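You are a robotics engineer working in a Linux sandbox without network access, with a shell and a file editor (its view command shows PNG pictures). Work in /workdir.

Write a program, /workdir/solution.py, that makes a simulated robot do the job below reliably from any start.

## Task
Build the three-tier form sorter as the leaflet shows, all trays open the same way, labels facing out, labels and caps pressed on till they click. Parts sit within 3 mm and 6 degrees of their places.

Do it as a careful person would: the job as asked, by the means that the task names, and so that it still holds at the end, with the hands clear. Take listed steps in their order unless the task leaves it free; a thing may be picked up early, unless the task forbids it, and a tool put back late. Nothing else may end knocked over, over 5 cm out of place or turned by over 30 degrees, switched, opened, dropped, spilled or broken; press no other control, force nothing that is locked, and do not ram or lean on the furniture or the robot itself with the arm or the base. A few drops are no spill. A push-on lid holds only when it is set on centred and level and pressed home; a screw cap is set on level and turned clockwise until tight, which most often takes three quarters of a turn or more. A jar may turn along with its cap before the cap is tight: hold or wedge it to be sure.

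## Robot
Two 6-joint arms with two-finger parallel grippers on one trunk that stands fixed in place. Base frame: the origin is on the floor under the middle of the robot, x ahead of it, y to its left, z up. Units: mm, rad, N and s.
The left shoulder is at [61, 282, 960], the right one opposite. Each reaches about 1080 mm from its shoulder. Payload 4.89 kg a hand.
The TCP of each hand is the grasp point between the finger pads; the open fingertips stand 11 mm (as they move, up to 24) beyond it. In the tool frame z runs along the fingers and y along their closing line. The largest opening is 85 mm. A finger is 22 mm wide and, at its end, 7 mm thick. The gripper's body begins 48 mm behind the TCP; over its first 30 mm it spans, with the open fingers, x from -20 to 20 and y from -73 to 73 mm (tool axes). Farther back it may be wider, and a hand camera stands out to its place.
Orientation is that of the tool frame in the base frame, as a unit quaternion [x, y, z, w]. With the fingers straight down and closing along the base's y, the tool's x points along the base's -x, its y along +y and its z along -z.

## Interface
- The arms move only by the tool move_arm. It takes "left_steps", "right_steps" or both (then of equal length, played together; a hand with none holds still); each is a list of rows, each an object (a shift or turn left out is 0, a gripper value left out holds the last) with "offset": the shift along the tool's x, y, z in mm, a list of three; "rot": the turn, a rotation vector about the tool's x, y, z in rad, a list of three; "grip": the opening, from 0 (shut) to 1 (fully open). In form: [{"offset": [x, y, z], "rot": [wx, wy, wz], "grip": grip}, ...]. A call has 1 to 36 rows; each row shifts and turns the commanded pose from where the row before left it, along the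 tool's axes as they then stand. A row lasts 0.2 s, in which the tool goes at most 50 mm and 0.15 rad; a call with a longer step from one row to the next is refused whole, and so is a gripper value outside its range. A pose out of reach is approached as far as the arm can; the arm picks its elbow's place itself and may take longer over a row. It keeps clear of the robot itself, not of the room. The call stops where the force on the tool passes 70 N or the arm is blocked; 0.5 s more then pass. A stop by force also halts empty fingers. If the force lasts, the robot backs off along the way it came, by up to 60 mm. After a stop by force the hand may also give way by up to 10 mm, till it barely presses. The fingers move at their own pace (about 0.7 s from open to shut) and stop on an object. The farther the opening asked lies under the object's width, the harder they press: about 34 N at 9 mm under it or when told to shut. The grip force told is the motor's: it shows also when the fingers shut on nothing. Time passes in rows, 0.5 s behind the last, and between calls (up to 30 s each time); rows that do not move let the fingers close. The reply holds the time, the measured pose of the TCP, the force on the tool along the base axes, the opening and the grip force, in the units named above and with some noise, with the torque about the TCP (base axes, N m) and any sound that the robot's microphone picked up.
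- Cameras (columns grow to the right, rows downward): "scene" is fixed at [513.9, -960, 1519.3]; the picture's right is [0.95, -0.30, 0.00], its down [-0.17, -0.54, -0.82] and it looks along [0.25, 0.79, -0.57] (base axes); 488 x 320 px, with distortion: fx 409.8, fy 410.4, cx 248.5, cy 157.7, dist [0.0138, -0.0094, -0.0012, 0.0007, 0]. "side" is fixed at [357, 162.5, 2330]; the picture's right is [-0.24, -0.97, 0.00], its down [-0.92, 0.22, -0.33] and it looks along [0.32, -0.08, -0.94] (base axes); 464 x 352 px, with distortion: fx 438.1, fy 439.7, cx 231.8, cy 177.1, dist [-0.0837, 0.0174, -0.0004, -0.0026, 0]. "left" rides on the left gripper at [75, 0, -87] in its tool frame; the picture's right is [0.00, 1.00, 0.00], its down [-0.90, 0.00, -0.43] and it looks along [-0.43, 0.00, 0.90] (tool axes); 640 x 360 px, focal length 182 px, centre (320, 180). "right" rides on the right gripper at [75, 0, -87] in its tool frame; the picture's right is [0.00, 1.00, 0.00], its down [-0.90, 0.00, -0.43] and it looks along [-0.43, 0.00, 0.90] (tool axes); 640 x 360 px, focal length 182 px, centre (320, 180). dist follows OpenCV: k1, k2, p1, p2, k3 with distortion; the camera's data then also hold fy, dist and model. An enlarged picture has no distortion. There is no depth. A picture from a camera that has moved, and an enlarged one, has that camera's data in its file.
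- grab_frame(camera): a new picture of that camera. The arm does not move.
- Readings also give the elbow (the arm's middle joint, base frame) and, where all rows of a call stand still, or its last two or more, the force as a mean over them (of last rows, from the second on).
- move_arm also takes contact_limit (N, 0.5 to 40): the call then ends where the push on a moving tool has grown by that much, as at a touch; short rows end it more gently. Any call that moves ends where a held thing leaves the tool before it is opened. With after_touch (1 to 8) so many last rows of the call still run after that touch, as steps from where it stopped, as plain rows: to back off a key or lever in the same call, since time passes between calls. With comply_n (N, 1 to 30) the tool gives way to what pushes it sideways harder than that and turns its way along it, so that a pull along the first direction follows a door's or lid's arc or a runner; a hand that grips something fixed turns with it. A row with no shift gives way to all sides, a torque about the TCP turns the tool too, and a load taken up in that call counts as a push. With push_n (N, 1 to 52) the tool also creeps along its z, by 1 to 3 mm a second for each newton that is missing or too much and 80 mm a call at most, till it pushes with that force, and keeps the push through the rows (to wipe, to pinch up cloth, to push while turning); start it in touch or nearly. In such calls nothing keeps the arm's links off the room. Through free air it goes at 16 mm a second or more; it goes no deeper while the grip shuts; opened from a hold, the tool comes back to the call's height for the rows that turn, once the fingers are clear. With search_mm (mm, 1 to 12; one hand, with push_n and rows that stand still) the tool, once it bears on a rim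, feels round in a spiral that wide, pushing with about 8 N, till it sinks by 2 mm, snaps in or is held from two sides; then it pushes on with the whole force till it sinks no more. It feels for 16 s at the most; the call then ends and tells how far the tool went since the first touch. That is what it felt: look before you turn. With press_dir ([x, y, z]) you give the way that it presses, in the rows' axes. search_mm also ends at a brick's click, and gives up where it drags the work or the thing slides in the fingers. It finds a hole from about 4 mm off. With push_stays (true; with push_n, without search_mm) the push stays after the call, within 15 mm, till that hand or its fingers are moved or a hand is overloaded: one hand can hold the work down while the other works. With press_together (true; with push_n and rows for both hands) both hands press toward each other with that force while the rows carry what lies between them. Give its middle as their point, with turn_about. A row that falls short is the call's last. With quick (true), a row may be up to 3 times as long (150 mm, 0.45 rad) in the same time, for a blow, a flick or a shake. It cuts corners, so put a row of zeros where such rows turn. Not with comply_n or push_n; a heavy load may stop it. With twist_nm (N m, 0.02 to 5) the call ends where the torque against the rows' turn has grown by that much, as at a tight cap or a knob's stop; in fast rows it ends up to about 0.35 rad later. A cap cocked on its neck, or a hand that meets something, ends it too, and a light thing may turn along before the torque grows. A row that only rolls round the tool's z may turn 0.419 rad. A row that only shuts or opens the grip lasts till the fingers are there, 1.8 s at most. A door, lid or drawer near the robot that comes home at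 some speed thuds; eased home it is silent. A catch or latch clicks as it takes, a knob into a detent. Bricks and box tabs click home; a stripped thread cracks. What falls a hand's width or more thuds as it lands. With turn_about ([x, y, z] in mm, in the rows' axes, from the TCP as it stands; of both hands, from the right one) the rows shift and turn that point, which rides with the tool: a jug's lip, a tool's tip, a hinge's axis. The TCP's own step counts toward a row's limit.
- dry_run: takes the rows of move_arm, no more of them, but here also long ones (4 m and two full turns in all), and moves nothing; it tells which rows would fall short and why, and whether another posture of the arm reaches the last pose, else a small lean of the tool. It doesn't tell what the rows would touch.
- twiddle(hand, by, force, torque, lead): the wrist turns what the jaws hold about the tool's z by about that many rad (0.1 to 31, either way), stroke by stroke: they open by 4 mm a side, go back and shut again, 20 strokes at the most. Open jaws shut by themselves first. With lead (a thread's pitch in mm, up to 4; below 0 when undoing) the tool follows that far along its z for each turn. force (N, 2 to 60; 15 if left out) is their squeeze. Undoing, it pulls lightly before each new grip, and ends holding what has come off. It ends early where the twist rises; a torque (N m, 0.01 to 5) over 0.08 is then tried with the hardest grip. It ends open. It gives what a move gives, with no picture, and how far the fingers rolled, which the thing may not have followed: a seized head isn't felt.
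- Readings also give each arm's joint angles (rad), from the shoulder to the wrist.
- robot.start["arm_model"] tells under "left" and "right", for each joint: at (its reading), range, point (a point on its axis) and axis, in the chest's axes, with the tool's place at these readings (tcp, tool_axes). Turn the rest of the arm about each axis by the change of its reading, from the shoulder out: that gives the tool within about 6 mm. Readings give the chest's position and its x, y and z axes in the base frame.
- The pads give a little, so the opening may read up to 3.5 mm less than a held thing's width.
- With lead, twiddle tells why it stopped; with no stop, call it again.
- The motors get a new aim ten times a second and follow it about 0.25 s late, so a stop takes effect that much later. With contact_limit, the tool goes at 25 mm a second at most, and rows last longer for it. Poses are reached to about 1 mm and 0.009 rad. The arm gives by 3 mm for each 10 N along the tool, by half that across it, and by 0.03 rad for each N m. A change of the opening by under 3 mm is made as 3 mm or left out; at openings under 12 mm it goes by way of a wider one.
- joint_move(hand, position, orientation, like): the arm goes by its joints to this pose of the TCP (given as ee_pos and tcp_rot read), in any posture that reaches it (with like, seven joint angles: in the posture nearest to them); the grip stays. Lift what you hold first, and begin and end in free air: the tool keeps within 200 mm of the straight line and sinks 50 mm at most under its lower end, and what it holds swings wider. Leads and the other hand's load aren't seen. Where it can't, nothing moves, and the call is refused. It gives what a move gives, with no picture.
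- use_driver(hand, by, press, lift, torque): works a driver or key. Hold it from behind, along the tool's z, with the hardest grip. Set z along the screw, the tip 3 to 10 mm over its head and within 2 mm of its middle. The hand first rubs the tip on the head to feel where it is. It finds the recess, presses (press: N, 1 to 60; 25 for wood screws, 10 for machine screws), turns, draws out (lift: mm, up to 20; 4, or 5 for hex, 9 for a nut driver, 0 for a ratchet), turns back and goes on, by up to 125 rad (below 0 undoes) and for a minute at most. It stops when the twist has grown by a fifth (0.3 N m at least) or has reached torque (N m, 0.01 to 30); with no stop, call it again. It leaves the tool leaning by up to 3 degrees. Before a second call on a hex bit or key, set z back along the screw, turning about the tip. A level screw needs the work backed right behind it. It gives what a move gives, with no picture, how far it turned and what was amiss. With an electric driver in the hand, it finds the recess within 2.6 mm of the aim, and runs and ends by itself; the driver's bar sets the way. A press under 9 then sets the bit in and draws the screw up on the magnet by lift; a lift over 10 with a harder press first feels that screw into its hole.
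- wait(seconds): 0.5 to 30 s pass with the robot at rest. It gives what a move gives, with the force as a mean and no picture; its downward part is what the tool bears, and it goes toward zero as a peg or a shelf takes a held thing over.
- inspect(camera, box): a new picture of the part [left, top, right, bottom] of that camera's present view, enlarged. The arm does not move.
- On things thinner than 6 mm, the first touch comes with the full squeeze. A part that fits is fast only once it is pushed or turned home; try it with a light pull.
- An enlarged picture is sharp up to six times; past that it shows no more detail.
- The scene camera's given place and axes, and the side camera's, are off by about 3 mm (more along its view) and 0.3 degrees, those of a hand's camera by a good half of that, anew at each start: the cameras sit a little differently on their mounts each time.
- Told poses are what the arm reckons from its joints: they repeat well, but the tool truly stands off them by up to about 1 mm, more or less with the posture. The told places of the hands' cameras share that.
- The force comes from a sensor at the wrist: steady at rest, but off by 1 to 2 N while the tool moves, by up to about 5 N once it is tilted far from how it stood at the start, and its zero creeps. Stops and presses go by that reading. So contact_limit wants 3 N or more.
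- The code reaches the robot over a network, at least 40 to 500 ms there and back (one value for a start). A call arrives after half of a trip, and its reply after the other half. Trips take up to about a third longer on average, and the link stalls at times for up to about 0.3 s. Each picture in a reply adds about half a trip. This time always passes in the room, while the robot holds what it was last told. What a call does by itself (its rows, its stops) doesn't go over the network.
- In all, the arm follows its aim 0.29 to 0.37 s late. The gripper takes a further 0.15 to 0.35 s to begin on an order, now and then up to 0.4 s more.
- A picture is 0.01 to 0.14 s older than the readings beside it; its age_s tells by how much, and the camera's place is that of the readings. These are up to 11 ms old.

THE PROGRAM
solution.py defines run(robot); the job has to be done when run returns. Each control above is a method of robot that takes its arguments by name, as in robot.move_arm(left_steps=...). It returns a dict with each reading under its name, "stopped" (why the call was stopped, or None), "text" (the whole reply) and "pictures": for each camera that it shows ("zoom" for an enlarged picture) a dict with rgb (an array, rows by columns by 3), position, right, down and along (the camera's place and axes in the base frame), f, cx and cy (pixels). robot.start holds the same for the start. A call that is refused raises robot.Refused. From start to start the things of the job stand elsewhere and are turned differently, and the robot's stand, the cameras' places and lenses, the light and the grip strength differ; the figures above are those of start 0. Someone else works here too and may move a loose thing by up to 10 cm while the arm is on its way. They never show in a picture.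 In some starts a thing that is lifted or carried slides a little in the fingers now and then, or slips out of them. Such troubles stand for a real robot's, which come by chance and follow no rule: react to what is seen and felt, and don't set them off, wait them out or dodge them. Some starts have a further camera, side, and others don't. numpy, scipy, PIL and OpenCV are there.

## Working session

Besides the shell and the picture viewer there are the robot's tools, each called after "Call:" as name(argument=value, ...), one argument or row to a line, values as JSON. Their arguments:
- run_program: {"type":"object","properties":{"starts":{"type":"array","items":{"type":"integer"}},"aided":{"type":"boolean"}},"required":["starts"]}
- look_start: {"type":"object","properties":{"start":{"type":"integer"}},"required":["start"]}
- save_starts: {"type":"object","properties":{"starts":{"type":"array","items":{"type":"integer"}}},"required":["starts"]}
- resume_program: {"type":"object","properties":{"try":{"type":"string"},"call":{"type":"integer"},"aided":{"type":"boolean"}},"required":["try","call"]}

Start 0 reads:
clock: 0.0
left_ee_pos: [705.8, 290.4, 991.1]
left_tcp_rot: [0.0, 1.0, 0.0, 0.0]
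left_wrist_force: [0.0, 0.0, 0.0]
left_ft_torque: [0.0, 0.0, 0.0]
left_gripper_width: 85.2
left_grasp_force: 0.0
left_joint angles: [-0.007, 0.412, 0.0, 1.459, 1.873, 1.571, -0.007]
left_elbow: [230.1, 414.1, 1349.0]
right_ee_pos: [399.0, -600.9, 1010.6]
right_tcp_rot: [0.0, 1.0, -0.001, 0.0]
right_wrist_force: [0.0, 0.0, 0.0]
right_ft_torque: [0.0, 0.0, 0.0]
right_gripper_width: 85.2
right_grasp_force: 0.0
right_joint angles: [-0.845, -0.272, 0.0, 2.145, 1.874, 1.573, -0.845]
right_elbow: [-11.0, -330.0, 1369.0]
chest position: [-0.2, 0.0, 960.1]
chest axes: [[1.0, -0.0003, 0.0], [0.0003, 1.0, 0.0], [0.0, 0.0, 1.0]]
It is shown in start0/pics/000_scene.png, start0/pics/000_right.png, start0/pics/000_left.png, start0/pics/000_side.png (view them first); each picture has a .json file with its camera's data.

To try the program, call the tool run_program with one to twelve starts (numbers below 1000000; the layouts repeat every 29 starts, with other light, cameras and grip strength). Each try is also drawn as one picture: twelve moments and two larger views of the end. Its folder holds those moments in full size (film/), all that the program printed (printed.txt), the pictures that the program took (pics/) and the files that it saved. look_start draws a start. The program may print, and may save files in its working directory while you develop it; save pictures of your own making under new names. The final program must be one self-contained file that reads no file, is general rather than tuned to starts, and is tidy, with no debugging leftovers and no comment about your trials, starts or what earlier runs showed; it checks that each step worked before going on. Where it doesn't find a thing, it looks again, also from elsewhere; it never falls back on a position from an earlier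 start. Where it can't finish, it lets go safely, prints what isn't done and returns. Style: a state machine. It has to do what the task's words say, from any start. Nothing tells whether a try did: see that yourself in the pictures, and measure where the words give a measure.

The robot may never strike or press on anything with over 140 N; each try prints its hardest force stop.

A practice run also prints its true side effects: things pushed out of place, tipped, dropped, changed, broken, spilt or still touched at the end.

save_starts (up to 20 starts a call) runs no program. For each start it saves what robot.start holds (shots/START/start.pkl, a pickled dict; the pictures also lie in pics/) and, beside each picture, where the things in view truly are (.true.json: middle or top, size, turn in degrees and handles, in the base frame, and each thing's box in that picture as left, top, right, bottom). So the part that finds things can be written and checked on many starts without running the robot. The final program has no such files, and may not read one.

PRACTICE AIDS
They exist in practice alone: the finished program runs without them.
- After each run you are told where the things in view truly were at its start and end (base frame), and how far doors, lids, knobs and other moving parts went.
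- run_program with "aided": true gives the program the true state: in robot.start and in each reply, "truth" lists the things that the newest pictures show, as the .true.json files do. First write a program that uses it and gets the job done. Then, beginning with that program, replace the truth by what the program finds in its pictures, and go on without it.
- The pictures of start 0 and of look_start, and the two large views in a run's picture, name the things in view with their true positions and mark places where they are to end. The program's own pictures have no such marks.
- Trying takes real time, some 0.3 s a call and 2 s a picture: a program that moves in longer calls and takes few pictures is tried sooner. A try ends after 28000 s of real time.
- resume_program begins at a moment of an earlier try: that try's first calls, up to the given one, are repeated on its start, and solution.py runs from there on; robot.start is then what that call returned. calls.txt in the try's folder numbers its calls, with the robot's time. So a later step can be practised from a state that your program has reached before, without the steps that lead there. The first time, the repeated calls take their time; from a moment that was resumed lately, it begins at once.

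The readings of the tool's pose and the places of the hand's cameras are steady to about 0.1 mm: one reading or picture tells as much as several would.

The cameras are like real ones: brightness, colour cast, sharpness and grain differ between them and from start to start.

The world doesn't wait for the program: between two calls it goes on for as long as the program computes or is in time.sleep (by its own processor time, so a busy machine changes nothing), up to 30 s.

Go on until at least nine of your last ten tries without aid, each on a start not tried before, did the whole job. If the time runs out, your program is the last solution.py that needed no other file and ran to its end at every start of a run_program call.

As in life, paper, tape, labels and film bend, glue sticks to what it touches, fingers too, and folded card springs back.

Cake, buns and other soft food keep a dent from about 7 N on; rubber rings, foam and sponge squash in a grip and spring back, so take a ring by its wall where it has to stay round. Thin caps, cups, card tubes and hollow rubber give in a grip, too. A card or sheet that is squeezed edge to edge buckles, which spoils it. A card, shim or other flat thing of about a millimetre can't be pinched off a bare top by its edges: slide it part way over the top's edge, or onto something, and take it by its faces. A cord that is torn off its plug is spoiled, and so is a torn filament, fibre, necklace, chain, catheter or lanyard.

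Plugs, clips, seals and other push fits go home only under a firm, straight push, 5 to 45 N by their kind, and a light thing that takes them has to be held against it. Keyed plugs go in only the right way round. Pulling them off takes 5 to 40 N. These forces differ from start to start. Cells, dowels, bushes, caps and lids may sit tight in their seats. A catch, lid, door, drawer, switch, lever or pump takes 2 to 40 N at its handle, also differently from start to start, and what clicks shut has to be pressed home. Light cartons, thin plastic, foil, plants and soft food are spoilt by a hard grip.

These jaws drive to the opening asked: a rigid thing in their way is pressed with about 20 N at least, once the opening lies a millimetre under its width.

```bash
cd /workdir; ls -laR . | head -50; for f in start0/pics/*.json; do echo $f; cat $f; echo; done; nproc; free -g; python3 -V
```

```text
.:
total 16
drwxr-xr-x  4 agent agent 4096 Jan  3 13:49 .
drwxr-xr-x 22 root  root  4096 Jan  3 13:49 ..
drwxr-xr-x  2 agent agent 4096 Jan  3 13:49 pics
drwxr-xr-x  3 agent agent 4096 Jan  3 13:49 start0

./pics:
total 8
drwxr-xr-x 2 agent agent 4096 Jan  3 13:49 .
drwxr-xr-x 4 agent agent 4096 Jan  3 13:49 ..

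./start0:
total 12
drwxr-xr-x 3 agent agent 4096 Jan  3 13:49 .
drwxr-xr-x 4 agent agent 4096 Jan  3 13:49 ..
drwxr-xr-x 2 agent agent 4096 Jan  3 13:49 pics

./start0/pics:
total 1092
drwxr-xr-x 2 agent agent   4096 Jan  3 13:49 .
drwxr-xr-x 3 agent agent   4096 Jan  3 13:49 ..
-rw-r--r-- 1 agent agent    194 Jan  1  1970 000_left.json
-rw-r--r-- 1 agent agent 313226 Jan  1  1970 000_left.png
-rw-r--r-- 1 agent agent    194 Jan  1  1970 000_right.json
-rw-r--r-- 1 agent agent 305369 Jan  1  1970 000_right.png
-rw-r--r-- 1 agent agent    276 Jan  1  1970 000_scene.json
-rw-r--r-- 1 agent agent 224864 Jan  1  1970 000_scene.png
-rw-r--r-- 1 agent agent    277 Jan  1  1970 000_side.json
-rw-r--r-- 1 agent agent 242529 Jan  1  1970 000_side.png
start0/pics/000_left.json
{"position": [630.7, 290.7, 1080.1], "right": [0.0009, 1.0, -0.001], "down": [0.9021, -0.0004, 0.4316], "along": [0.4316, -0.0013, -0.9021], "f": 181.8, "cx": 320.0, "cy": 180.0, "age_s": 0.078}
start0/pics/000_right.json
{"position": [324.8, -601.3, 1098.6], "right": [0.0004, 1.0, -0.0023], "down": [0.9024, 0.0006, 0.4309], "along": [0.4309, -0.0022, -0.9024], "f": 181.8, "cx": 320.0, "cy": 180.0, "age_s": 0.07}
start0/pics/000_scene.json
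{"position": [513.9, -960.0, 1519.3], "right": [0.9538, -0.3003, 0.0], "down": [-0.1698, -0.5394, -0.8248], "along": [0.2477, 0.7867, -0.5655], "f": 409.8, "cx": 248.5, "cy": 157.7, "fy": 410.4, "dist": [0.0138, -0.0094, -0.0012, 0.0007, 0], "model": "radial", "age_s": 0.093}
start0/pics/000_side.json
{"position": [357.0, 162.5, 2330.0], "right": [-0.2368, -0.9716, 0.0], "down": [-0.9172, 0.2236, -0.3297], "along": [0.3203, -0.0781, -0.9441], "f": 438.1, "cx": 231.8, "cy": 177.1, "fy": 439.7, "dist": [-0.0837, 0.0174, -0.0004, -0.0026, 0], "model": "radial", "age_s": 0.081}
2
               total        used        free      shared  buff/cache   available
Mem:               3           0           3           0           0           3
Swap:              0           0           0
Python 3.13.15
```

View /workdir/start0/pics/000_scene.png

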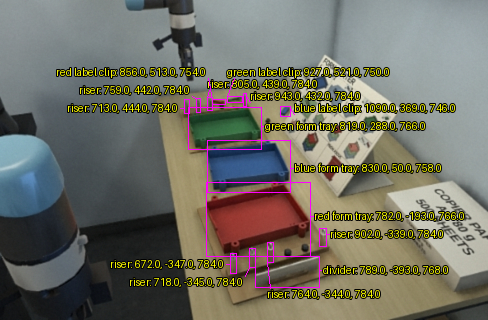

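View /workdir/start0/pics/000_right.png

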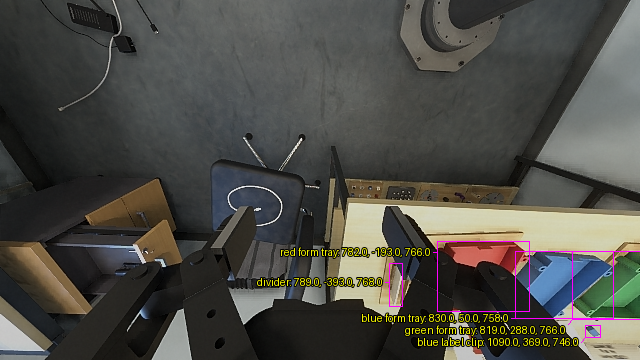

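View /workdir/start0/pics/000_left.png

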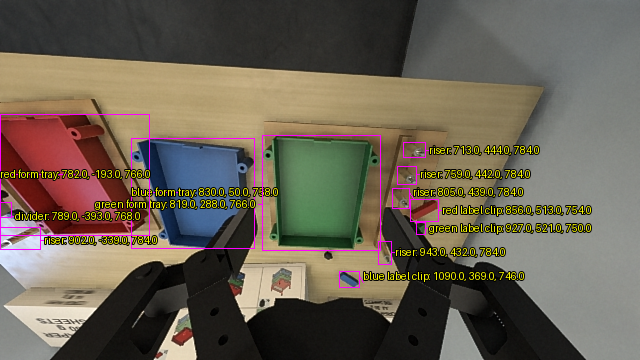

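View /workdir/start0/pics/000_side.png

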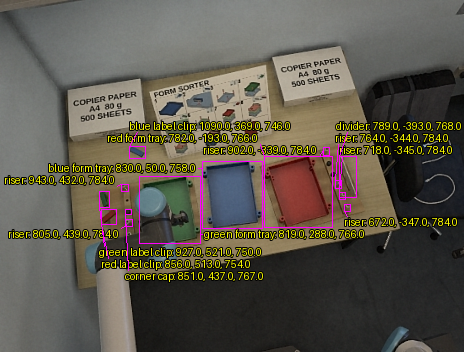

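Call:
save_starts(
  starts=[0,1,2,3,4,5,6,7,8,9,10,11,12,13,14],
)

```text
shots/0: start.pkl, pics/000_scene.true.json, pics/000_right.true.json, pics/000_left.true.json, pics/000_side.true.json
shots/1: start.pkl, pics/000_scene.true.json, pics/000_right.true.json, pics/000_left.true.json, pics/000_side.true.json
shots/2: start.pkl, pics/000_scene.true.json, pics/000_right.true.json, pics/000_left.true.json, pics/000_side.true.json
shots/3: start.pkl, pics/000_scene.true.json, pics/000_right.true.json, pics/000_left.true.json, pics/000_side.true.json
shots/4: start.pkl, pics/000_scene.true.json, pics/000_right.true.json, pics/000_left.true.json, pics/000_side.true.json
shots/5: start.pkl, pics/000_scene.true.json, pics/000_right.true.json, pics/000_left.true.json, pics/000_side.true.json
shots/6: start.pkl, pics/000_scene.true.json, pics/000_right.true.json, pics/000_left.true.json, pics/000_side.true.json
shots/7: start.pkl, pics/000_scene.true.json, pics/000_right.true.json, pics/000_left.true.json, pics/000_side.true.json
shots/8: start.pkl, pics/000_scene.true.json, pics/000_right.true.json, pics/000_left.true.json, pics/000_side.true.json
shots/9: start.pkl, pics/000_scene.true.json, pics/000_right.true.json, pics/000_left.true.json, pics/000_side.true.json
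shots/10: start.pkl, pics/000_scene.true.json, pics/000_right.true.json, pics/000_left.true.json, pics/000_side.true.json
shots/11: start.pkl, pics/000_scene.true.json, pics/000_right.true.json, pics/000_left.true.json, pics/000_side.true.json
shots/12: start.pkl, pics/000_scene.true.json, pics/000_right.true.json, pics/000_left.true.json, pics/000_side.true.json
shots/13: start.pkl, pics/000_scene.true.json, pics/000_right.true.json, pics/000_left.true.json, pics/000_side.true.json
shots/14: start.pkl, pics/000_scene.true.json, pics/000_right.true.json, pics/000_left.true.json, pics/000_side.true.json
```

```bash
cd /workdir; ls -R shots/0; for f in shots/0/pics/*.true.json; do echo $f; cat $f; echo; done; python3 -c "
import pickle
s=pickle.load(open('shots/0/start.pkl','rb'))
for k,v in s.items():
    if k=='pictures':
        for c,p in v.items(): print(c,{kk:(vv if kk!='rgb' else vv.shape) for kk,vv in p.items()})
    else: print(k,':',v)
"
```

```text
shots/0:
pics
start.pkl

shots/0/pics:
000_left.json
000_left.png
000_left.true.json
000_right.json
000_right.png
000_right.true.json
000_scene.json
000_scene.png
000_scene.true.json
000_side.json
000_side.png
000_side.true.json
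shots/0/pics/000_left.true.json
{"time_s": 0.0, "things": [{"name": "blue form tray", "centre": [830.0, 50.0, 758.0], "size": [201.0, 234.0, 36.0], "yaw": -96.0, "tilt": 0, "foot_top_z": [740.0, 776.0], "box": [131, 138, 254, 248]}, {"name": "riser", "centre": [713.0, 444.0, 784.0], "size": [14.0, 14.0, 68.0], "yaw": -93.0, "tilt": 0, "foot_top_z": [750.0, 818.0], "box": [403, 142, 425, 157]}, {"name": "riser", "centre": [672.0, -347.0, 784.0], "size": [14.0, 14.0, 68.0], "yaw": -88.0, "tilt": 0, "foot_top_z": [750.0, 818.0]}, {"name": "riser", "centre": [759.0, 442.0, 784.0], "size": [14.0, 14.0, 68.0], "yaw": -93.0, "tilt": 0, "foot_top_z": [750.0, 818.0], "box": [397, 166, 416, 184]}, {"name": "riser", "centre": [943.0, 432.0, 784.0], "size": [14.0, 14.0, 68.0], "yaw": -93.0, "tilt": 0, "foot_top_z": [750.0, 818.0], "box": [378, 241, 391, 264]}, {"name": "green form tray", "centre": [819.0, 288.0, 766.0], "size": [201.0, 234.0, 36.0], "yaw": -93.0, "tilt": 0, "foot_top_z": [748.0, 784.0], "box": [262, 135, 380, 250]}, {"name": "riser", "centre": [718.0, -345.0, 784.0], "size": [14.0, 14.0, 68.0], "yaw": -88.0, "tilt": 0, "foot_top_z": [750.0, 818.0]}, {"name": "riser", "centre": [805.0, 439.0, 784.0], "size": [14.0, 14.0, 68.0], "yaw": -93.0, "tilt": 0, "foot_top_z": [750.0, 818.0], "box": [392, 188, 409, 208]}, {"name": "riser", "centre": [902.0, -339.0, 784.0], "size": [14.0, 14.0, 68.0], "yaw": -88.0, "tilt": 0, "foot_top_z": [750.0, 818.0], "box": [0, 227, 40, 249]}, {"name": "riser", "centre": [764.0, -344.0, 784.0], "size": [14.0, 14.0, 68.0], "yaw": -88.0, "tilt": 0, "foot_top_z": [750.0, 818.0]}, {"name": "red form tray", "centre": [782.0, -193.0, 766.0], "size": [201.0, 234.0, 36.0], "yaw": -88.0, "tilt": 0, "foot_top_z": [748.0, 784.0], "box": [0, 114, 149,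 235]}, {"name": "divider", "centre": [789.0, -393.0, 768.0], "size": [157.0, 4.0, 40.0], "yaw": 2.0, "tilt": 0, "foot_top_z": [748.0, 788.0], "box": [0, 202, 11, 217]}, {"name": "blue label clip", "centre": [1090.0, 369.0, 746.0], "size": [58.0, 12.0, 20.0], "yaw": -132.0, "tilt": 90, "foot_top_z": [740.0, 752.0], "box": [339, 271, 359, 287]}, {"name": "green label clip", "centre": [927.0, 521.0, 750.0], "size": [58.0, 12.0, 20.0], "yaw": -173.0, "tilt": 119, "foot_top_z": [740.0, 760.0], "box": [416, 222, 425, 234]}, {"name": "red label clip", "centre": [856.0, 513.0, 754.0], "size": [58.0, 12.0, 20.0], "yaw": -67.0, "tilt": 84, "foot_top_z": [740.0, 767.0], "box": [410, 199, 438, 221]}, {"name": "corner cap", "centre": [851.0, 437.0, 767.0], "size": [18.0, 18.0, 22.0], "yaw": 177.0, "tilt": 0, "foot_top_z": [756.0, 778.0]}]}
shots/0/pics/000_right.true.json
{"time_s": 0.0, "things": [{"name": "blue form tray", "centre": [830.0, 50.0, 758.0], "size": [201.0, 234.0, 36.0], "yaw": -96.0, "tilt": 0, "foot_top_z": [740.0, 776.0], "box": [515, 251, 613, 318]}, {"name": "riser", "centre": [713.0, 444.0, 784.0], "size": [14.0, 14.0, 68.0], "yaw": -93.0, "tilt": 0, "foot_top_z": [750.0, 818.0]}, {"name": "riser", "centre": [672.0, -347.0, 784.0], "size": [14.0, 14.0, 68.0], "yaw": -88.0, "tilt": 0, "foot_top_z": [750.0, 818.0]}, {"name": "riser", "centre": [759.0, 442.0, 784.0], "size": [14.0, 14.0, 68.0], "yaw": -93.0, "tilt": 0, "foot_top_z": [750.0, 818.0]}, {"name": "riser", "centre": [943.0, 432.0, 784.0], "size": [14.0, 14.0, 68.0], "yaw": -93.0, "tilt": 0, "foot_top_z": [750.0, 818.0]}, {"name": "green form tray", "centre": [819.0, 288.0, 766.0], "size": [201.0, 234.0, 36.0], "yaw": -93.0, "tilt": 0, "foot_top_z": [748.0, 784.0], "box": [572, 251, 640, 319]}, {"name": "riser",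 "centre": [718.0, -345.0, 784.0], "size": [14.0, 14.0, 68.0], "yaw": -88.0, "tilt": 0, "foot_top_z": [750.0, 818.0]}, {"name": "riser", "centre": [805.0, 439.0, 784.0], "size": [14.0, 14.0, 68.0], "yaw": -93.0, "tilt": 0, "foot_top_z": [750.0, 818.0]}, {"name": "riser", "centre": [902.0, -339.0, 784.0], "size": [14.0, 14.0, 68.0], "yaw": -88.0, "tilt": 0, "foot_top_z": [750.0, 818.0]}, {"name": "riser", "centre": [764.0, -344.0, 784.0], "size": [14.0, 14.0, 68.0], "yaw": -88.0, "tilt": 0, "foot_top_z": [750.0, 818.0]}, {"name": "red form tray", "centre": [782.0, -193.0, 766.0], "size": [201.0, 234.0, 36.0], "yaw": -88.0, "tilt": 0, "foot_top_z": [748.0, 784.0], "box": [437, 241, 529, 311]}, {"name": "divider", "centre": [789.0, -393.0, 768.0], "size": [157.0, 4.0, 40.0], "yaw": 2.0, "tilt": 0, "foot_top_z": [748.0, 788.0], "box": [389, 263, 402, 306]}, {"name": "blue label clip", "centre": [1090.0, 369.0, 746.0], "size": [58.0, 12.0, 20.0], "yaw": -132.0, "tilt": 90, "foot_top_z": [740.0, 752.0], "box": [585, 325, 600, 337]}, {"name": "green label clip", "centre": [927.0, 521.0, 750.0], "size": [58.0, 12.0, 20.0], "yaw": -173.0, "tilt": 119, "foot_top_z": [740.0, 760.0]}, {"name": "red label clip", "centre": [856.0, 513.0, 754.0], "size": [58.0, 12.0, 20.0], "yaw": -67.0, "tilt": 84, "foot_top_z": [740.0, 767.0]}, {"name": "corner cap", "centre": [851.0, 437.0, 767.0], "size": [18.0, 18.0, 22.0], "yaw": 177.0, "tilt": 0, "foot_top_z": [756.0, 778.0]}]}
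shots/0/pics/000_scene.true.json
{"time_s": 0.0, "things": [{"name": "blue form tray", "centre": [830.0, 50.0, 758.0], "size": [201.0, 234.0, 36.0], "yaw": -96.0, "tilt": 0, "foot_top_z": [740.0, 776.0], "box": [207, 140, 290, 192]}, {"name": "riser", "centre": [713.0, 444.0, 784.0], "size": [14.0, 14.0, 68.0], "yaw": -93.0, "tilt": 0, "foot_top_z": [750.0, 818.0], "box": [184, 99, 189, 113]}, {"name": "riser", "centre": [672.0, -347.0, 784.0], "size": [14.0, 14.0, 68.0], "yaw": -88.0, "tilt": 0, "foot_top_z": [750.0, 818.0], "box": [230, 253, 236, 273]}, {"name": "riser", "centre": [759.0, 442.0, 784.0], "size": [14.0, 14.0, 68.0], "yaw": -93.0, "tilt": 0, "foot_top_z": [750.0, 818.0], "box": [196, 98, 200, 112]}, {"name": "riser", "centre": [943.0, 432.0, 784.0], "size": [14.0, 14.0, 68.0], "yaw": -93.0, "tilt": 0, "foot_top_z": [750.0, 818.0], "box": [243, 93, 246, 106]}, {"name": "green form tray", "centre": [819.0, 288.0, 766.0], "size": [201.0, 234.0, 36.0], "yaw": -93.0, "tilt": 0, "foot_top_z": [748.0, 784.0], "box": [188, 107, 261, 149]}, {"name": "riser", "centre": [718.0, -345.0, 784.0], "size": [14.0, 14.0, 68.0], "yaw": -88.0, "tilt": 0, "foot_top_z": [750.0, 818.0], "box": [249, 248, 255, 267]}, {"name": "riser", "centre": [805.0, 439.0, 784.0], "size": [14.0, 14.0, 68.0], "yaw": -93.0, "tilt": 0, "foot_top_z": [750.0, 818.0], "box": [207, 97, 212, 110]}, {"name": "riser", "centre": [902.0, -339.0, 784.0], "size": [14.0, 14.0, 68.0], "yaw": -88.0, "tilt": 0, "foot_top_z": [750.0, 818.0], "box": [319, 228, 326, 246]}, {"name": "riser", "centre": [764.0, -344.0, 784.0], "size": [14.0, 14.0, 68.0], "yaw": -88.0, "tilt": 0, "foot_top_z": [750.0, 818.0], "box": [267, 242, 273, 262]}, {"name": "red form tray", "centre": [782.0, -193.0, 766.0], "size": [201.0, 234.0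, 36.0], "yaw": -88.0, "tilt": 0, "foot_top_z": [748.0, 784.0], "box": [206, 182, 310, 256]}, {"name": "divider", "centre": [789.0, -393.0, 768.0], "size": [157.0, 4.0, 40.0], "yaw": 2.0, "tilt": 0, "foot_top_z": [748.0, 788.0], "box": [255, 256, 319, 287]}, {"name": "blue label clip", "centre": [1090.0, 369.0, 746.0], "size": [58.0, 12.0, 20.0], "yaw": -132.0, "tilt": 90, "foot_top_z": [740.0, 752.0], "box": [280, 106, 290, 116]}, {"name": "green label clip", "centre": [927.0, 521.0, 750.0], "size": [58.0, 12.0, 20.0], "yaw": -173.0, "tilt": 119, "foot_top_z": [740.0, 760.0], "box": [227, 96, 242, 102]}, {"name": "red label clip", "centre": [856.0, 513.0, 754.0], "size": [58.0, 12.0, 20.0], "yaw": -67.0, "tilt": 84, "foot_top_z": [740.0, 767.0], "box": [212, 99, 225, 104]}, {"name": "corner cap", "centre": [851.0, 437.0, 767.0], "size": [18.0, 18.0, 22.0], "yaw": 177.0, "tilt": 0, "foot_top_z": [756.0, 778.0]}]}
shots/0/pics/000_side.true.json
{"time_s": 0.0, "things": [{"name": "blue form tray", "centre": [830.0, 50.0, 758.0], "size": [201.0, 234.0, 36.0], "yaw": -96.0, "tilt": 0, "foot_top_z": [740.0, 776.0], "box": [202, 161, 262, 228]}, {"name": "riser", "centre": [713.0, 444.0, 784.0], "size": [14.0, 14.0, 68.0], "yaw": -93.0, "tilt": 0, "foot_top_z": [750.0, 818.0]}, {"name": "riser", "centre": [672.0, -347.0, 784.0], "size": [14.0, 14.0, 68.0], "yaw": -88.0, "tilt": 0, "foot_top_z": [750.0, 818.0], "box": [344, 204, 350, 211]}, {"name": "riser", "centre": [759.0, 442.0, 784.0], "size": [14.0, 14.0, 68.0], "yaw": -93.0, "tilt": 0, "foot_top_z": [750.0, 818.0]}, {"name": "riser", "centre": [943.0, 432.0, 784.0], "size": [14.0, 14.0, 68.0], "yaw": -93.0, "tilt": 0, "foot_top_z": [750.0, 818.0], "box": [121, 184, 128, 191]}, {"name": "green form tray", "centre": [819.0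, 288.0, 766.0], "size": [201.0, 234.0, 36.0], "yaw": -93.0, "tilt": 0, "foot_top_z": [748.0, 784.0], "box": [139, 176, 200, 243]}, {"name": "riser", "centre": [718.0, -345.0, 784.0], "size": [14.0, 14.0, 68.0], "yaw": -88.0, "tilt": 0, "foot_top_z": [750.0, 818.0], "box": [339, 192, 345, 199]}, {"name": "riser", "centre": [805.0, 439.0, 784.0], "size": [14.0, 14.0, 68.0], "yaw": -93.0, "tilt": 0, "foot_top_z": [750.0, 818.0], "box": [125, 219, 132, 226]}, {"name": "riser", "centre": [902.0, -339.0, 784.0], "size": [14.0, 14.0, 68.0], "yaw": -88.0, "tilt": 0, "foot_top_z": [750.0, 818.0], "box": [323, 147, 329, 155]}, {"name": "riser", "centre": [764.0, -344.0, 784.0], "size": [14.0, 14.0, 68.0], "yaw": -88.0, "tilt": 0, "foot_top_z": [750.0, 818.0], "box": [335, 180, 341, 188]}, {"name": "red form tray", "centre": [782.0, -193.0, 766.0], "size": [201.0, 234.0, 36.0], "yaw": -88.0, "tilt": 0, "foot_top_z": [748.0, 784.0], "box": [264, 156, 332, 227]}, {"name": "divider", "centre": [789.0, -393.0, 768.0], "size": [157.0, 4.0, 40.0], "yaw": 2.0, "tilt": 0, "foot_top_z": [748.0, 788.0], "box": [339, 156, 356, 197]}, {"name": "blue label clip", "centre": [1090.0, 369.0, 746.0], "size": [58.0, 12.0, 20.0], "yaw": -132.0, "tilt": 90, "foot_top_z": [740.0, 752.0], "box": [129, 146, 145, 158]}, {"name": "green label clip", "centre": [927.0, 521.0, 750.0], "size": [58.0, 12.0, 20.0], "yaw": -173.0, "tilt": 119, "foot_top_z": [740.0, 760.0], "box": [99, 191, 109, 207]}, {"name": "red label clip", "centre": [856.0, 513.0, 754.0], "size": [58.0, 12.0, 20.0], "yaw": -67.0, "tilt": 84, "foot_top_z": [740.0, 767.0], "box": [101, 209, 116, 224]}, {"name": "corner cap", "centre": [851.0, 437.0, 767.0], "size": [18.0, 18.0, 22.0], "yaw": 177.0, "tilt": 0, "foot_top_z": [756.0, 778.0], "box":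 [125, 209, 131, 214]}]}
stopped : None
text : clock: 0.0
left_ee_pos: [705.8, 290.4, 991.1]
left_tcp_rot: [0.0, 1.0, 0.0, 0.0]
left_wrist_force: [0.0, 0.0, 0.0]
left_ft_torque: [0.0, 0.0, 0.0]
left_gripper_width: 85.2
left_grasp_force: 0.0
left_joint angles: [-0.007, 0.412, 0.0, 1.459, 1.873, 1.571, -0.007]
left_elbow: [230.1, 414.1, 1349.0]
right_ee_pos: [399.0, -600.9, 1010.6]
right_tcp_rot: [0.0, 1.0, -0.001, 0.0]
right_wrist_force: [0.0, 0.0, 0.0]
right_ft_torque: [0.0, 0.0, 0.0]
right_gripper_width: 85.2
right_grasp_force: 0.0
right_joint angles: [-0.845, -0.272, 0.0, 2.145, 1.874, 1.573, -0.845]
right_elbow: [-11.0, -330.0, 1369.0]
chest position: [-0.2, 0.0, 960.1]
chest axes: [[1.0, -0.0003, 0.0], [0.0003, 1.0, 0.0], [0.0, 0.0, 1.0]]
clock : 0.0
left_ee_pos : [705.8, 290.4, 991.1]
left_tcp_rot : [0.0, 1.0, 0.0, 0.0]
left_wrist_force : [0.0, 0.0, 0.0]
left_ft_torque : [0.0, 0.0, 0.0]
left_gripper_width : 85.2
left_grasp_force : 0.0
left_joint angles : [-0.007, 0.412, 0.0, 1.459, 1.873, 1.571, -0.007]
left_elbow : [230.1, 414.1, 1349.0]
right_ee_pos : [399.0, -600.9, 1010.6]
right_tcp_rot : [0.0, 1.0, -0.001, 0.0]
right_wrist_force : [0.0, 0.0, 0.0]
right_ft_torque : [0.0, 0.0, 0.0]
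right_gripper_width : 85.2
right_grasp_force : 0.0
right_joint angles : [-0.845, -0.272, 0.0, 2.145, 1.874, 1.573, -0.845]
right_elbow : [-11.0, -330.0, 1369.0]
chest position : [-0.2, 0.0, 960.1]
chest axes : [[1.0, -0.0003, 0.0], [0.0003, 1.0, 0.0], [0.0, 0.0, 1.0]]
scene {'position': array([ 513.9, -960. , 1519.3]), 'right': array([ 0.9538, -0.3003,  0.    ]), 'down': array([-0.1698, -0.5394, -0.8248]), 'along': array([ 0.2477,  0.7867, -0.5655]), 'f': 409.8, 'cx': 248.5, 'cy': 157.7, 'fy': 410.4, 'dist': array([ 0.0138, -0.0094, -0.0012,  0.0007,  0.    ]), 'model': 'radial', 'age_s': 0.093, 'rgb': (320, 488, 3)}
right {'position': array([ 324.8, -601.3, 1098.6]), 'right': array([ 4.0e-04,  1.0e+00, -2.3e-03]), 'down': array([9.024e-01, 6.000e-04, 4.309e-01]), 'along': array([ 0.4309, -0.0022, -0.9024]), 'f': 181.8, 'cx': 320.0, 'cy': 180.0, 'age_s': 0.07, 'rgb': (360, 640, 3)}
left {'position': array([ 630.7,  290.7, 1080.1]), 'right': array([ 9.e-04,  1.e+00, -1.e-03]), 'down': array([ 9.021e-01, -4.000e-04,  4.316e-01]), 'along': array([ 0.4316, -0.0013, -0.9021]), 'f': 181.8, 'cx': 320.0, 'cy': 180.0, 'age_s': 0.078, 'rgb': (360, 640, 3)}
side {'position': array([ 357. ,  162.5, 2330. ]), 'right': array([-0.2368, -0.9716,  0.    ]), 'down': array([-0.9172,  0.2236, -0.3297]), 'along': array([ 0.3203, -0.0781, -0.9441]), 'f': 438.1, 'cx': 231.8, 'cy': 177.1, 'fy': 439.7, 'dist': array([-0.0837,  0.0174, -0.0004, -0.0026,  0.    ]), 'model': 'radial', 'age_s': 0.081, 'rgb': (352, 464, 3)}
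arm_model : {'left': {'at': [-0.00733, 0.41207, 0.0, 1.45979, 1.87239, 1.57062, -0.00768], 'range': [[-2.96706, 2.96706], [-1.65806, 1.95477], [0.0, 0.0], [0.03491, 2.86234], [-1.15192, 4.76475], [-2.96706, 2.96706], [-3.05433, 3.05433]], 'point': [[60.0, 420.0, 0.0], [61.0, 282.0, 0.0], [61.0, 282.0, 0.0], [230.3, 414.2, 389.4], [604.6, 416.9, 273.1], [605.5, 290.0, 273.1], [705.6, 290.7, 173.2]], 'axis': [[0.0, 0.0, -1.0], [-0.0073, 1.0, 0.0], [0.0, 0.0, 0.0], [-0.0073, 1.0, 0.0], [0.0073, -1.0, 0.0], [1.0, 0.0073, 0.0005], [-0.0005, 0.0002, 1.0]], 'slides': [False, False, False, False, False, False, False], 'tcp': [705.6, 290.6, 31.1], 'tool_axes': [[-1.0, 0.0004, -0.0005], [0.0004, 1.0, -0.0002], [0.0005, -0.0002, -1.0]]}, 'right': {'at': [-0.84526, -0.27175, 0.0, 2.14484, 1.87396, 1.57167, -0.84561], 'range': [[-2.96706, 2.96706], [-1.65806, 1.95477], [0.0, 0.0], [0.03491, 2.86234], [-1.15192, 4.76475], [-2.96706, 2.96706], [-3.05433, 3.05433]], 'point': [[60.0, -420.0, 0.0], [163.2, -328.4, 0.0], [163.2, -328.4, 0.0], [-10.5, -330.0, 409.4], [237.9, -610.0, 292.7], [332.9, -525.7, 292.7], [399.2, -600.6, 192.8]], 'axis': [[0.0, 0.0, 1.0], [0.7481, 0.6636, 0.0], [0.0, 0.0, 0.0], [0.7481, 0.6636, 0.0], [-0.7481, -0.6636, 0.0], [-0.6636, 0.7481, -0.0009], [-0.0001, -0.0013, -1.0]], 'slides': [False, False, False, False, False, False, False], 'tcp': [399.2, -600.8, 50.7], 'tool_axes': [[-1.0, -0.0004, 0.0001], [-0.0004, 1.0, -0.0013], [-0.0001, -0.0013, -1.0]]}}
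```

Call:
save_starts(
  starts=[15,16,17,18,19,20,21,22,23,24,25,26,27,28],
)

```text
shots/15: start.pkl, pics/000_scene.true.json, pics/000_right.true.json, pics/000_left.true.json, pics/000_side.true.json
shots/16: start.pkl, pics/000_scene.true.json, pics/000_right.true.json, pics/000_left.true.json, pics/000_side.true.json
shots/17: start.pkl, pics/000_scene.true.json, pics/000_right.true.json, pics/000_left.true.json, pics/000_side.true.json
shots/18: start.pkl, pics/000_scene.true.json, pics/000_right.true.json, pics/000_left.true.json, pics/000_side.true.json
shots/19: start.pkl, pics/000_scene.true.json, pics/000_right.true.json, pics/000_left.true.json, pics/000_side.true.json
shots/20: start.pkl, pics/000_scene.true.json, pics/000_right.true.json, pics/000_left.true.json, pics/000_side.true.json
shots/21: start.pkl, pics/000_scene.true.json, pics/000_right.true.json, pics/000_left.true.json, pics/000_side.true.json
shots/22: start.pkl, pics/000_scene.true.json, pics/000_right.true.json, pics/000_left.true.json, pics/000_side.true.json
shots/23: start.pkl, pics/000_scene.true.json, pics/000_right.true.json, pics/000_left.true.json, pics/000_side.true.json
shots/24: start.pkl, pics/000_scene.true.json, pics/000_right.true.json, pics/000_left.true.json, pics/000_side.true.json
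shots/25: start.pkl, pics/000_scene.true.json, pics/000_right.true.json, pics/000_left.true.json, pics/000_side.true.json
shots/26: start.pkl, pics/000_scene.true.json, pics/000_right.true.json, pics/000_left.true.json, pics/000_side.true.json
shots/27: start.pkl, pics/000_scene.true.json, pics/000_right.true.json, pics/000_left.true.json, pics/000_side.true.json
shots/28: start.pkl, pics/000_scene.true.json, pics/000_right.true.json, pics/000_left.true.json, pics/000_side.true.json
```

```bash
cd /workdir; mkdir -p tmp; cat > tmp/mont.py <<'E'
import pickle,numpy as np,cv2,json,glob
from PIL import Image
ims=[];ims2=[]
for i in range(29):
    s=pickle.load(open(f'shots/{i}/start.pkl','rb'))
    p=s['pictures']
    print(i,list(p.keys()),[p[k]['rgb'].shape[:2] for k in p if k in('scene','side')],s['left_ee_pos'],s['right_ee_pos'],s['chest position'],np.round(p['scene']['position']),np.round(p['side']['position']) if 'side' in p else None)
    a=cv2.resize(p['side']['rgb'] if 'side' in p else p['scene']['rgb'],(640,480),interpolation=cv2.INTER_CUBIC)
    cv2.putText(a,str(i),(10,30),0,1,(255,255,0),2)
    ims.append(a)
for k in range(0,29,6):
    b=ims[k:k+6]
    while len(b)<6:b.append(np.zeros_like(ims[0]))
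    Image.fromarray(np.vstack([np.hstack(b[:3]),np.hstack(b[3:])])).save(f'tmp/side_{k}.png')
E
python3 tmp/mont.py
```

```text
0 ['scene', 'right', 'left', 'side'] [(320, 488), (352, 464)] [705.8, 290.4, 991.1] [399.0, -600.9, 1010.6] [-0.2, 0.0, 960.1] [ 514. -960. 1519.] [ 357.  162. 2330.]
1 ['scene', 'right', 'left', 'side'] [(320, 488), (352, 464)] [589.6, 340.0, 986.2] [660.9, -210.7, 1045.9] [-0.0, 0.2, 960.3] [ 938. -449. 1626.] [ 183. -744. 2187.]
2 ['scene', 'right', 'left', 'side'] [(320, 488), (352, 464)] [615.3, 246.2, 1067.8] [691.2, -368.9, 1053.5] [-0.0, -0.2, 960.1] [ 1170. -1069.  1584.] [ 599.   62. 1853.]
3 ['scene', 'right', 'left', 'side'] [(320, 488), (352, 464)] [694.9, 311.8, 989.3] [544.3, -135.4, 1083.1] [0.1, 0.0, 960.1] [ 879.   65. 1870.] [ 427. -612. 1940.]
4 ['scene', 'right', 'left', 'side'] [(320, 488), (352, 464)] [516.8, 331.5, 992.9] [412.4, -585.5, 999.2] [0.0, -0.0, 960.1] [ 170. -676. 1620.] [ 802. -115. 2052.]
5 ['scene', 'right', 'left', 'side'] [(320, 488), (352, 464)] [585.1, 252.3, 1063.7] [544.9, -130.0, 1087.6] [0.1, 0.0, 959.9] [ 541. -828. 1834.] [ 947.  -46. 1852.]
6 ['scene', 'right', 'left', 'side'] [(320, 488), (352, 464)] [645.3, 188.8, 1023.2] [378.3, -630.8, 1034.2] [0.0, 0.1, 960.0] [ 279. -587. 1802.] [ 642.   79. 2013.]
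7 ['scene', 'right', 'left', 'side'] [(320, 488), (352, 464)] [715.0, 372.4, 999.0] [519.0, -210.8, 1082.1] [-0.1, 0.1, 960.1] [  525. -1082.  1599.] [ 571. -157. 1839.]
8 ['scene', 'right', 'left', 'side'] [(320, 488), (352, 464)] [664.1, 293.9, 1031.6] [592.5, -237.5, 1026.8] [0.1, 0.2, 960.0] [ 599. -846. 1402.] [ 482. -246. 1809.]
9 ['scene', 'right', 'left', 'side'] [(320, 488), (352, 464)] [651.5, 167.2, 1021.6] [675.3, -436.2, 1042.2] [-0.2, 0.0, 959.9] [ 751. -977. 1892.] [ 375. -458. 1703.]
10 ['scene', 'right', 'left', 'side'] [(320, 488), (352, 464)] [298.8, 522.1, 1024.5] [672.1, -286.5, 1035.0] [-0.2, 0.1, 959.9] [ 781. -829. 1556.] [ 365.  123. 1949.]
11 ['scene', 'right', 'left', 'side'] [(320, 488), (352, 464)] [621.4, 393.5, 1070.5] [554.6, -81.7, 1088.9] [0.0, -0.0, 959.9] [ 400. -552. 1952.] [ 541.   42. 1841.]
12 ['scene', 'right', 'left', 'side'] [(320, 488), (352, 464)] [308.8, 526.0, 984.7] [554.9, -285.6, 1018.8] [-0.1, -0.1, 960.0] [ 672. -868. 1463.] [ 513.  130. 1967.]
13 ['scene', 'right', 'left', 'side'] [(320, 488), (352, 464)] [519.8, 300.1, 1017.8] [626.9, -232.2, 981.6] [-0.1, 0.2, 960.0] [  699. -1010.  1717.] [ 499. -148. 1830.]
14 ['scene', 'right', 'left', 'side'] [(320, 488), (352, 464)] [577.6, 169.1, 1022.3] [665.8, -256.0, 1028.3] [0.1, -0.0, 959.9] [ 977. -820. 1927.] [ 521.  105. 1839.]
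15 ['scene', 'right', 'left', 'side'] [(320, 488), (352, 464)] [648.7, 345.9, 1052.7] [632.6, -247.2, 1065.5] [0.0, -0.0, 960.1] [ 946. -761. 1410.] [ 602. -177. 1819.]
16 ['scene', 'right', 'left', 'side'] [(320, 488), (352, 464)] [633.4, 143.3, 1026.1] [544.9, -285.5, 1023.4] [0.1, 0.0, 960.0] [ 486.  422. 1685.] [ 932.  -17. 1859.]
17 ['scene', 'right', 'left', 'side'] [(320, 488), (352, 464)] [634.4, 307.3, 1010.2] [528.1, -188.6, 1065.0] [0.1, -0.1, 959.9] [ 586. -654. 1482.] [ 865.  103. 1865.]
18 ['scene', 'right', 'left', 'side'] [(320, 488), (352, 464)] [569.7, 186.7, 1037.2] [530.5, -182.0, 1058.8] [-0.1, 0.1, 960.1] [ 639. -735. 1466.] [ 179. -887. 2222.]
19 ['scene', 'right', 'left', 'side'] [(320, 488), (352, 464)] [652.1, 344.1, 1029.8] [542.1, -144.2, 1081.8] [0.0, 0.0, 960.0] [ 714. -686. 1509.] [ 601. -149. 1843.]
20 ['scene', 'right', 'left', 'side'] [(320, 488), (352, 464)] [623.2, 298.3, 1055.5] [606.5, -242.3, 988.1] [0.1, -0.0, 960.1] [ 272. -741. 1852.] [ 994.   49. 1874.]
21 ['scene', 'right', 'left', 'side'] [(320, 488), (352, 464)] [556.7, 223.4, 1062.2] [716.1, -350.4, 992.7] [-0.0, -0.1, 960.1] [1140. -669. 1496.] [ 626.  162. 1842.]
22 ['scene', 'right', 'left', 'side'] [(320, 488), (352, 464)] [642.4, 448.8, 995.9] [551.9, -98.6, 1036.9] [0.0, 0.0, 959.9] [ 539. -539. 1547.] [ 466.  139. 1830.]
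23 ['scene', 'right', 'left', 'side'] [(320, 488), (352, 464)] [664.3, 419.7, 1037.9] [652.6, -170.5, 1032.5] [-0.1, -0.2, 959.9] [1154. -630. 1409.] [ 534. -148. 1806.]
24 ['scene', 'right', 'left', 'side'] [(320, 488), (352, 464)] [633.2, 357.2, 980.7] [607.4, -285.3, 1022.7] [0.1, 0.2, 960.0] [ 639. -497. 1656.] [1006.   34. 2215.]
25 ['scene', 'right', 'left', 'side'] [(320, 488), (352, 464)] [303.8, 544.9, 1001.6] [663.8, -231.4, 1035.2] [-0.1, 0.1, 960.0] [ 620. -558. 1734.] [ 511.  478. 1888.]
26 ['scene', 'right', 'left', 'side'] [(320, 488), (352, 464)] [547.9, 258.1, 1048.9] [541.9, -143.5, 1072.6] [0.0, 0.0, 960.2] [ 353. -630. 1917.] [ 578.  -10. 1848.]
27 ['scene', 'right', 'left', 'side'] [(320, 488), (352, 464)] [592.9, 251.9, 1015.8] [559.8, -275.0, 982.6] [0.1, 0.1, 959.8] [ 565. -532. 1678.] [1066. -164. 1831.]
28 ['scene', 'right', 'left', 'side'] [(320, 488), (352, 464)] [636.2, 314.4, 1006.1] [563.2, -258.8, 1015.9] [0.1, 0.1, 960.0] [ 827. -694. 1478.] [ 625.  -37. 1845.]
```

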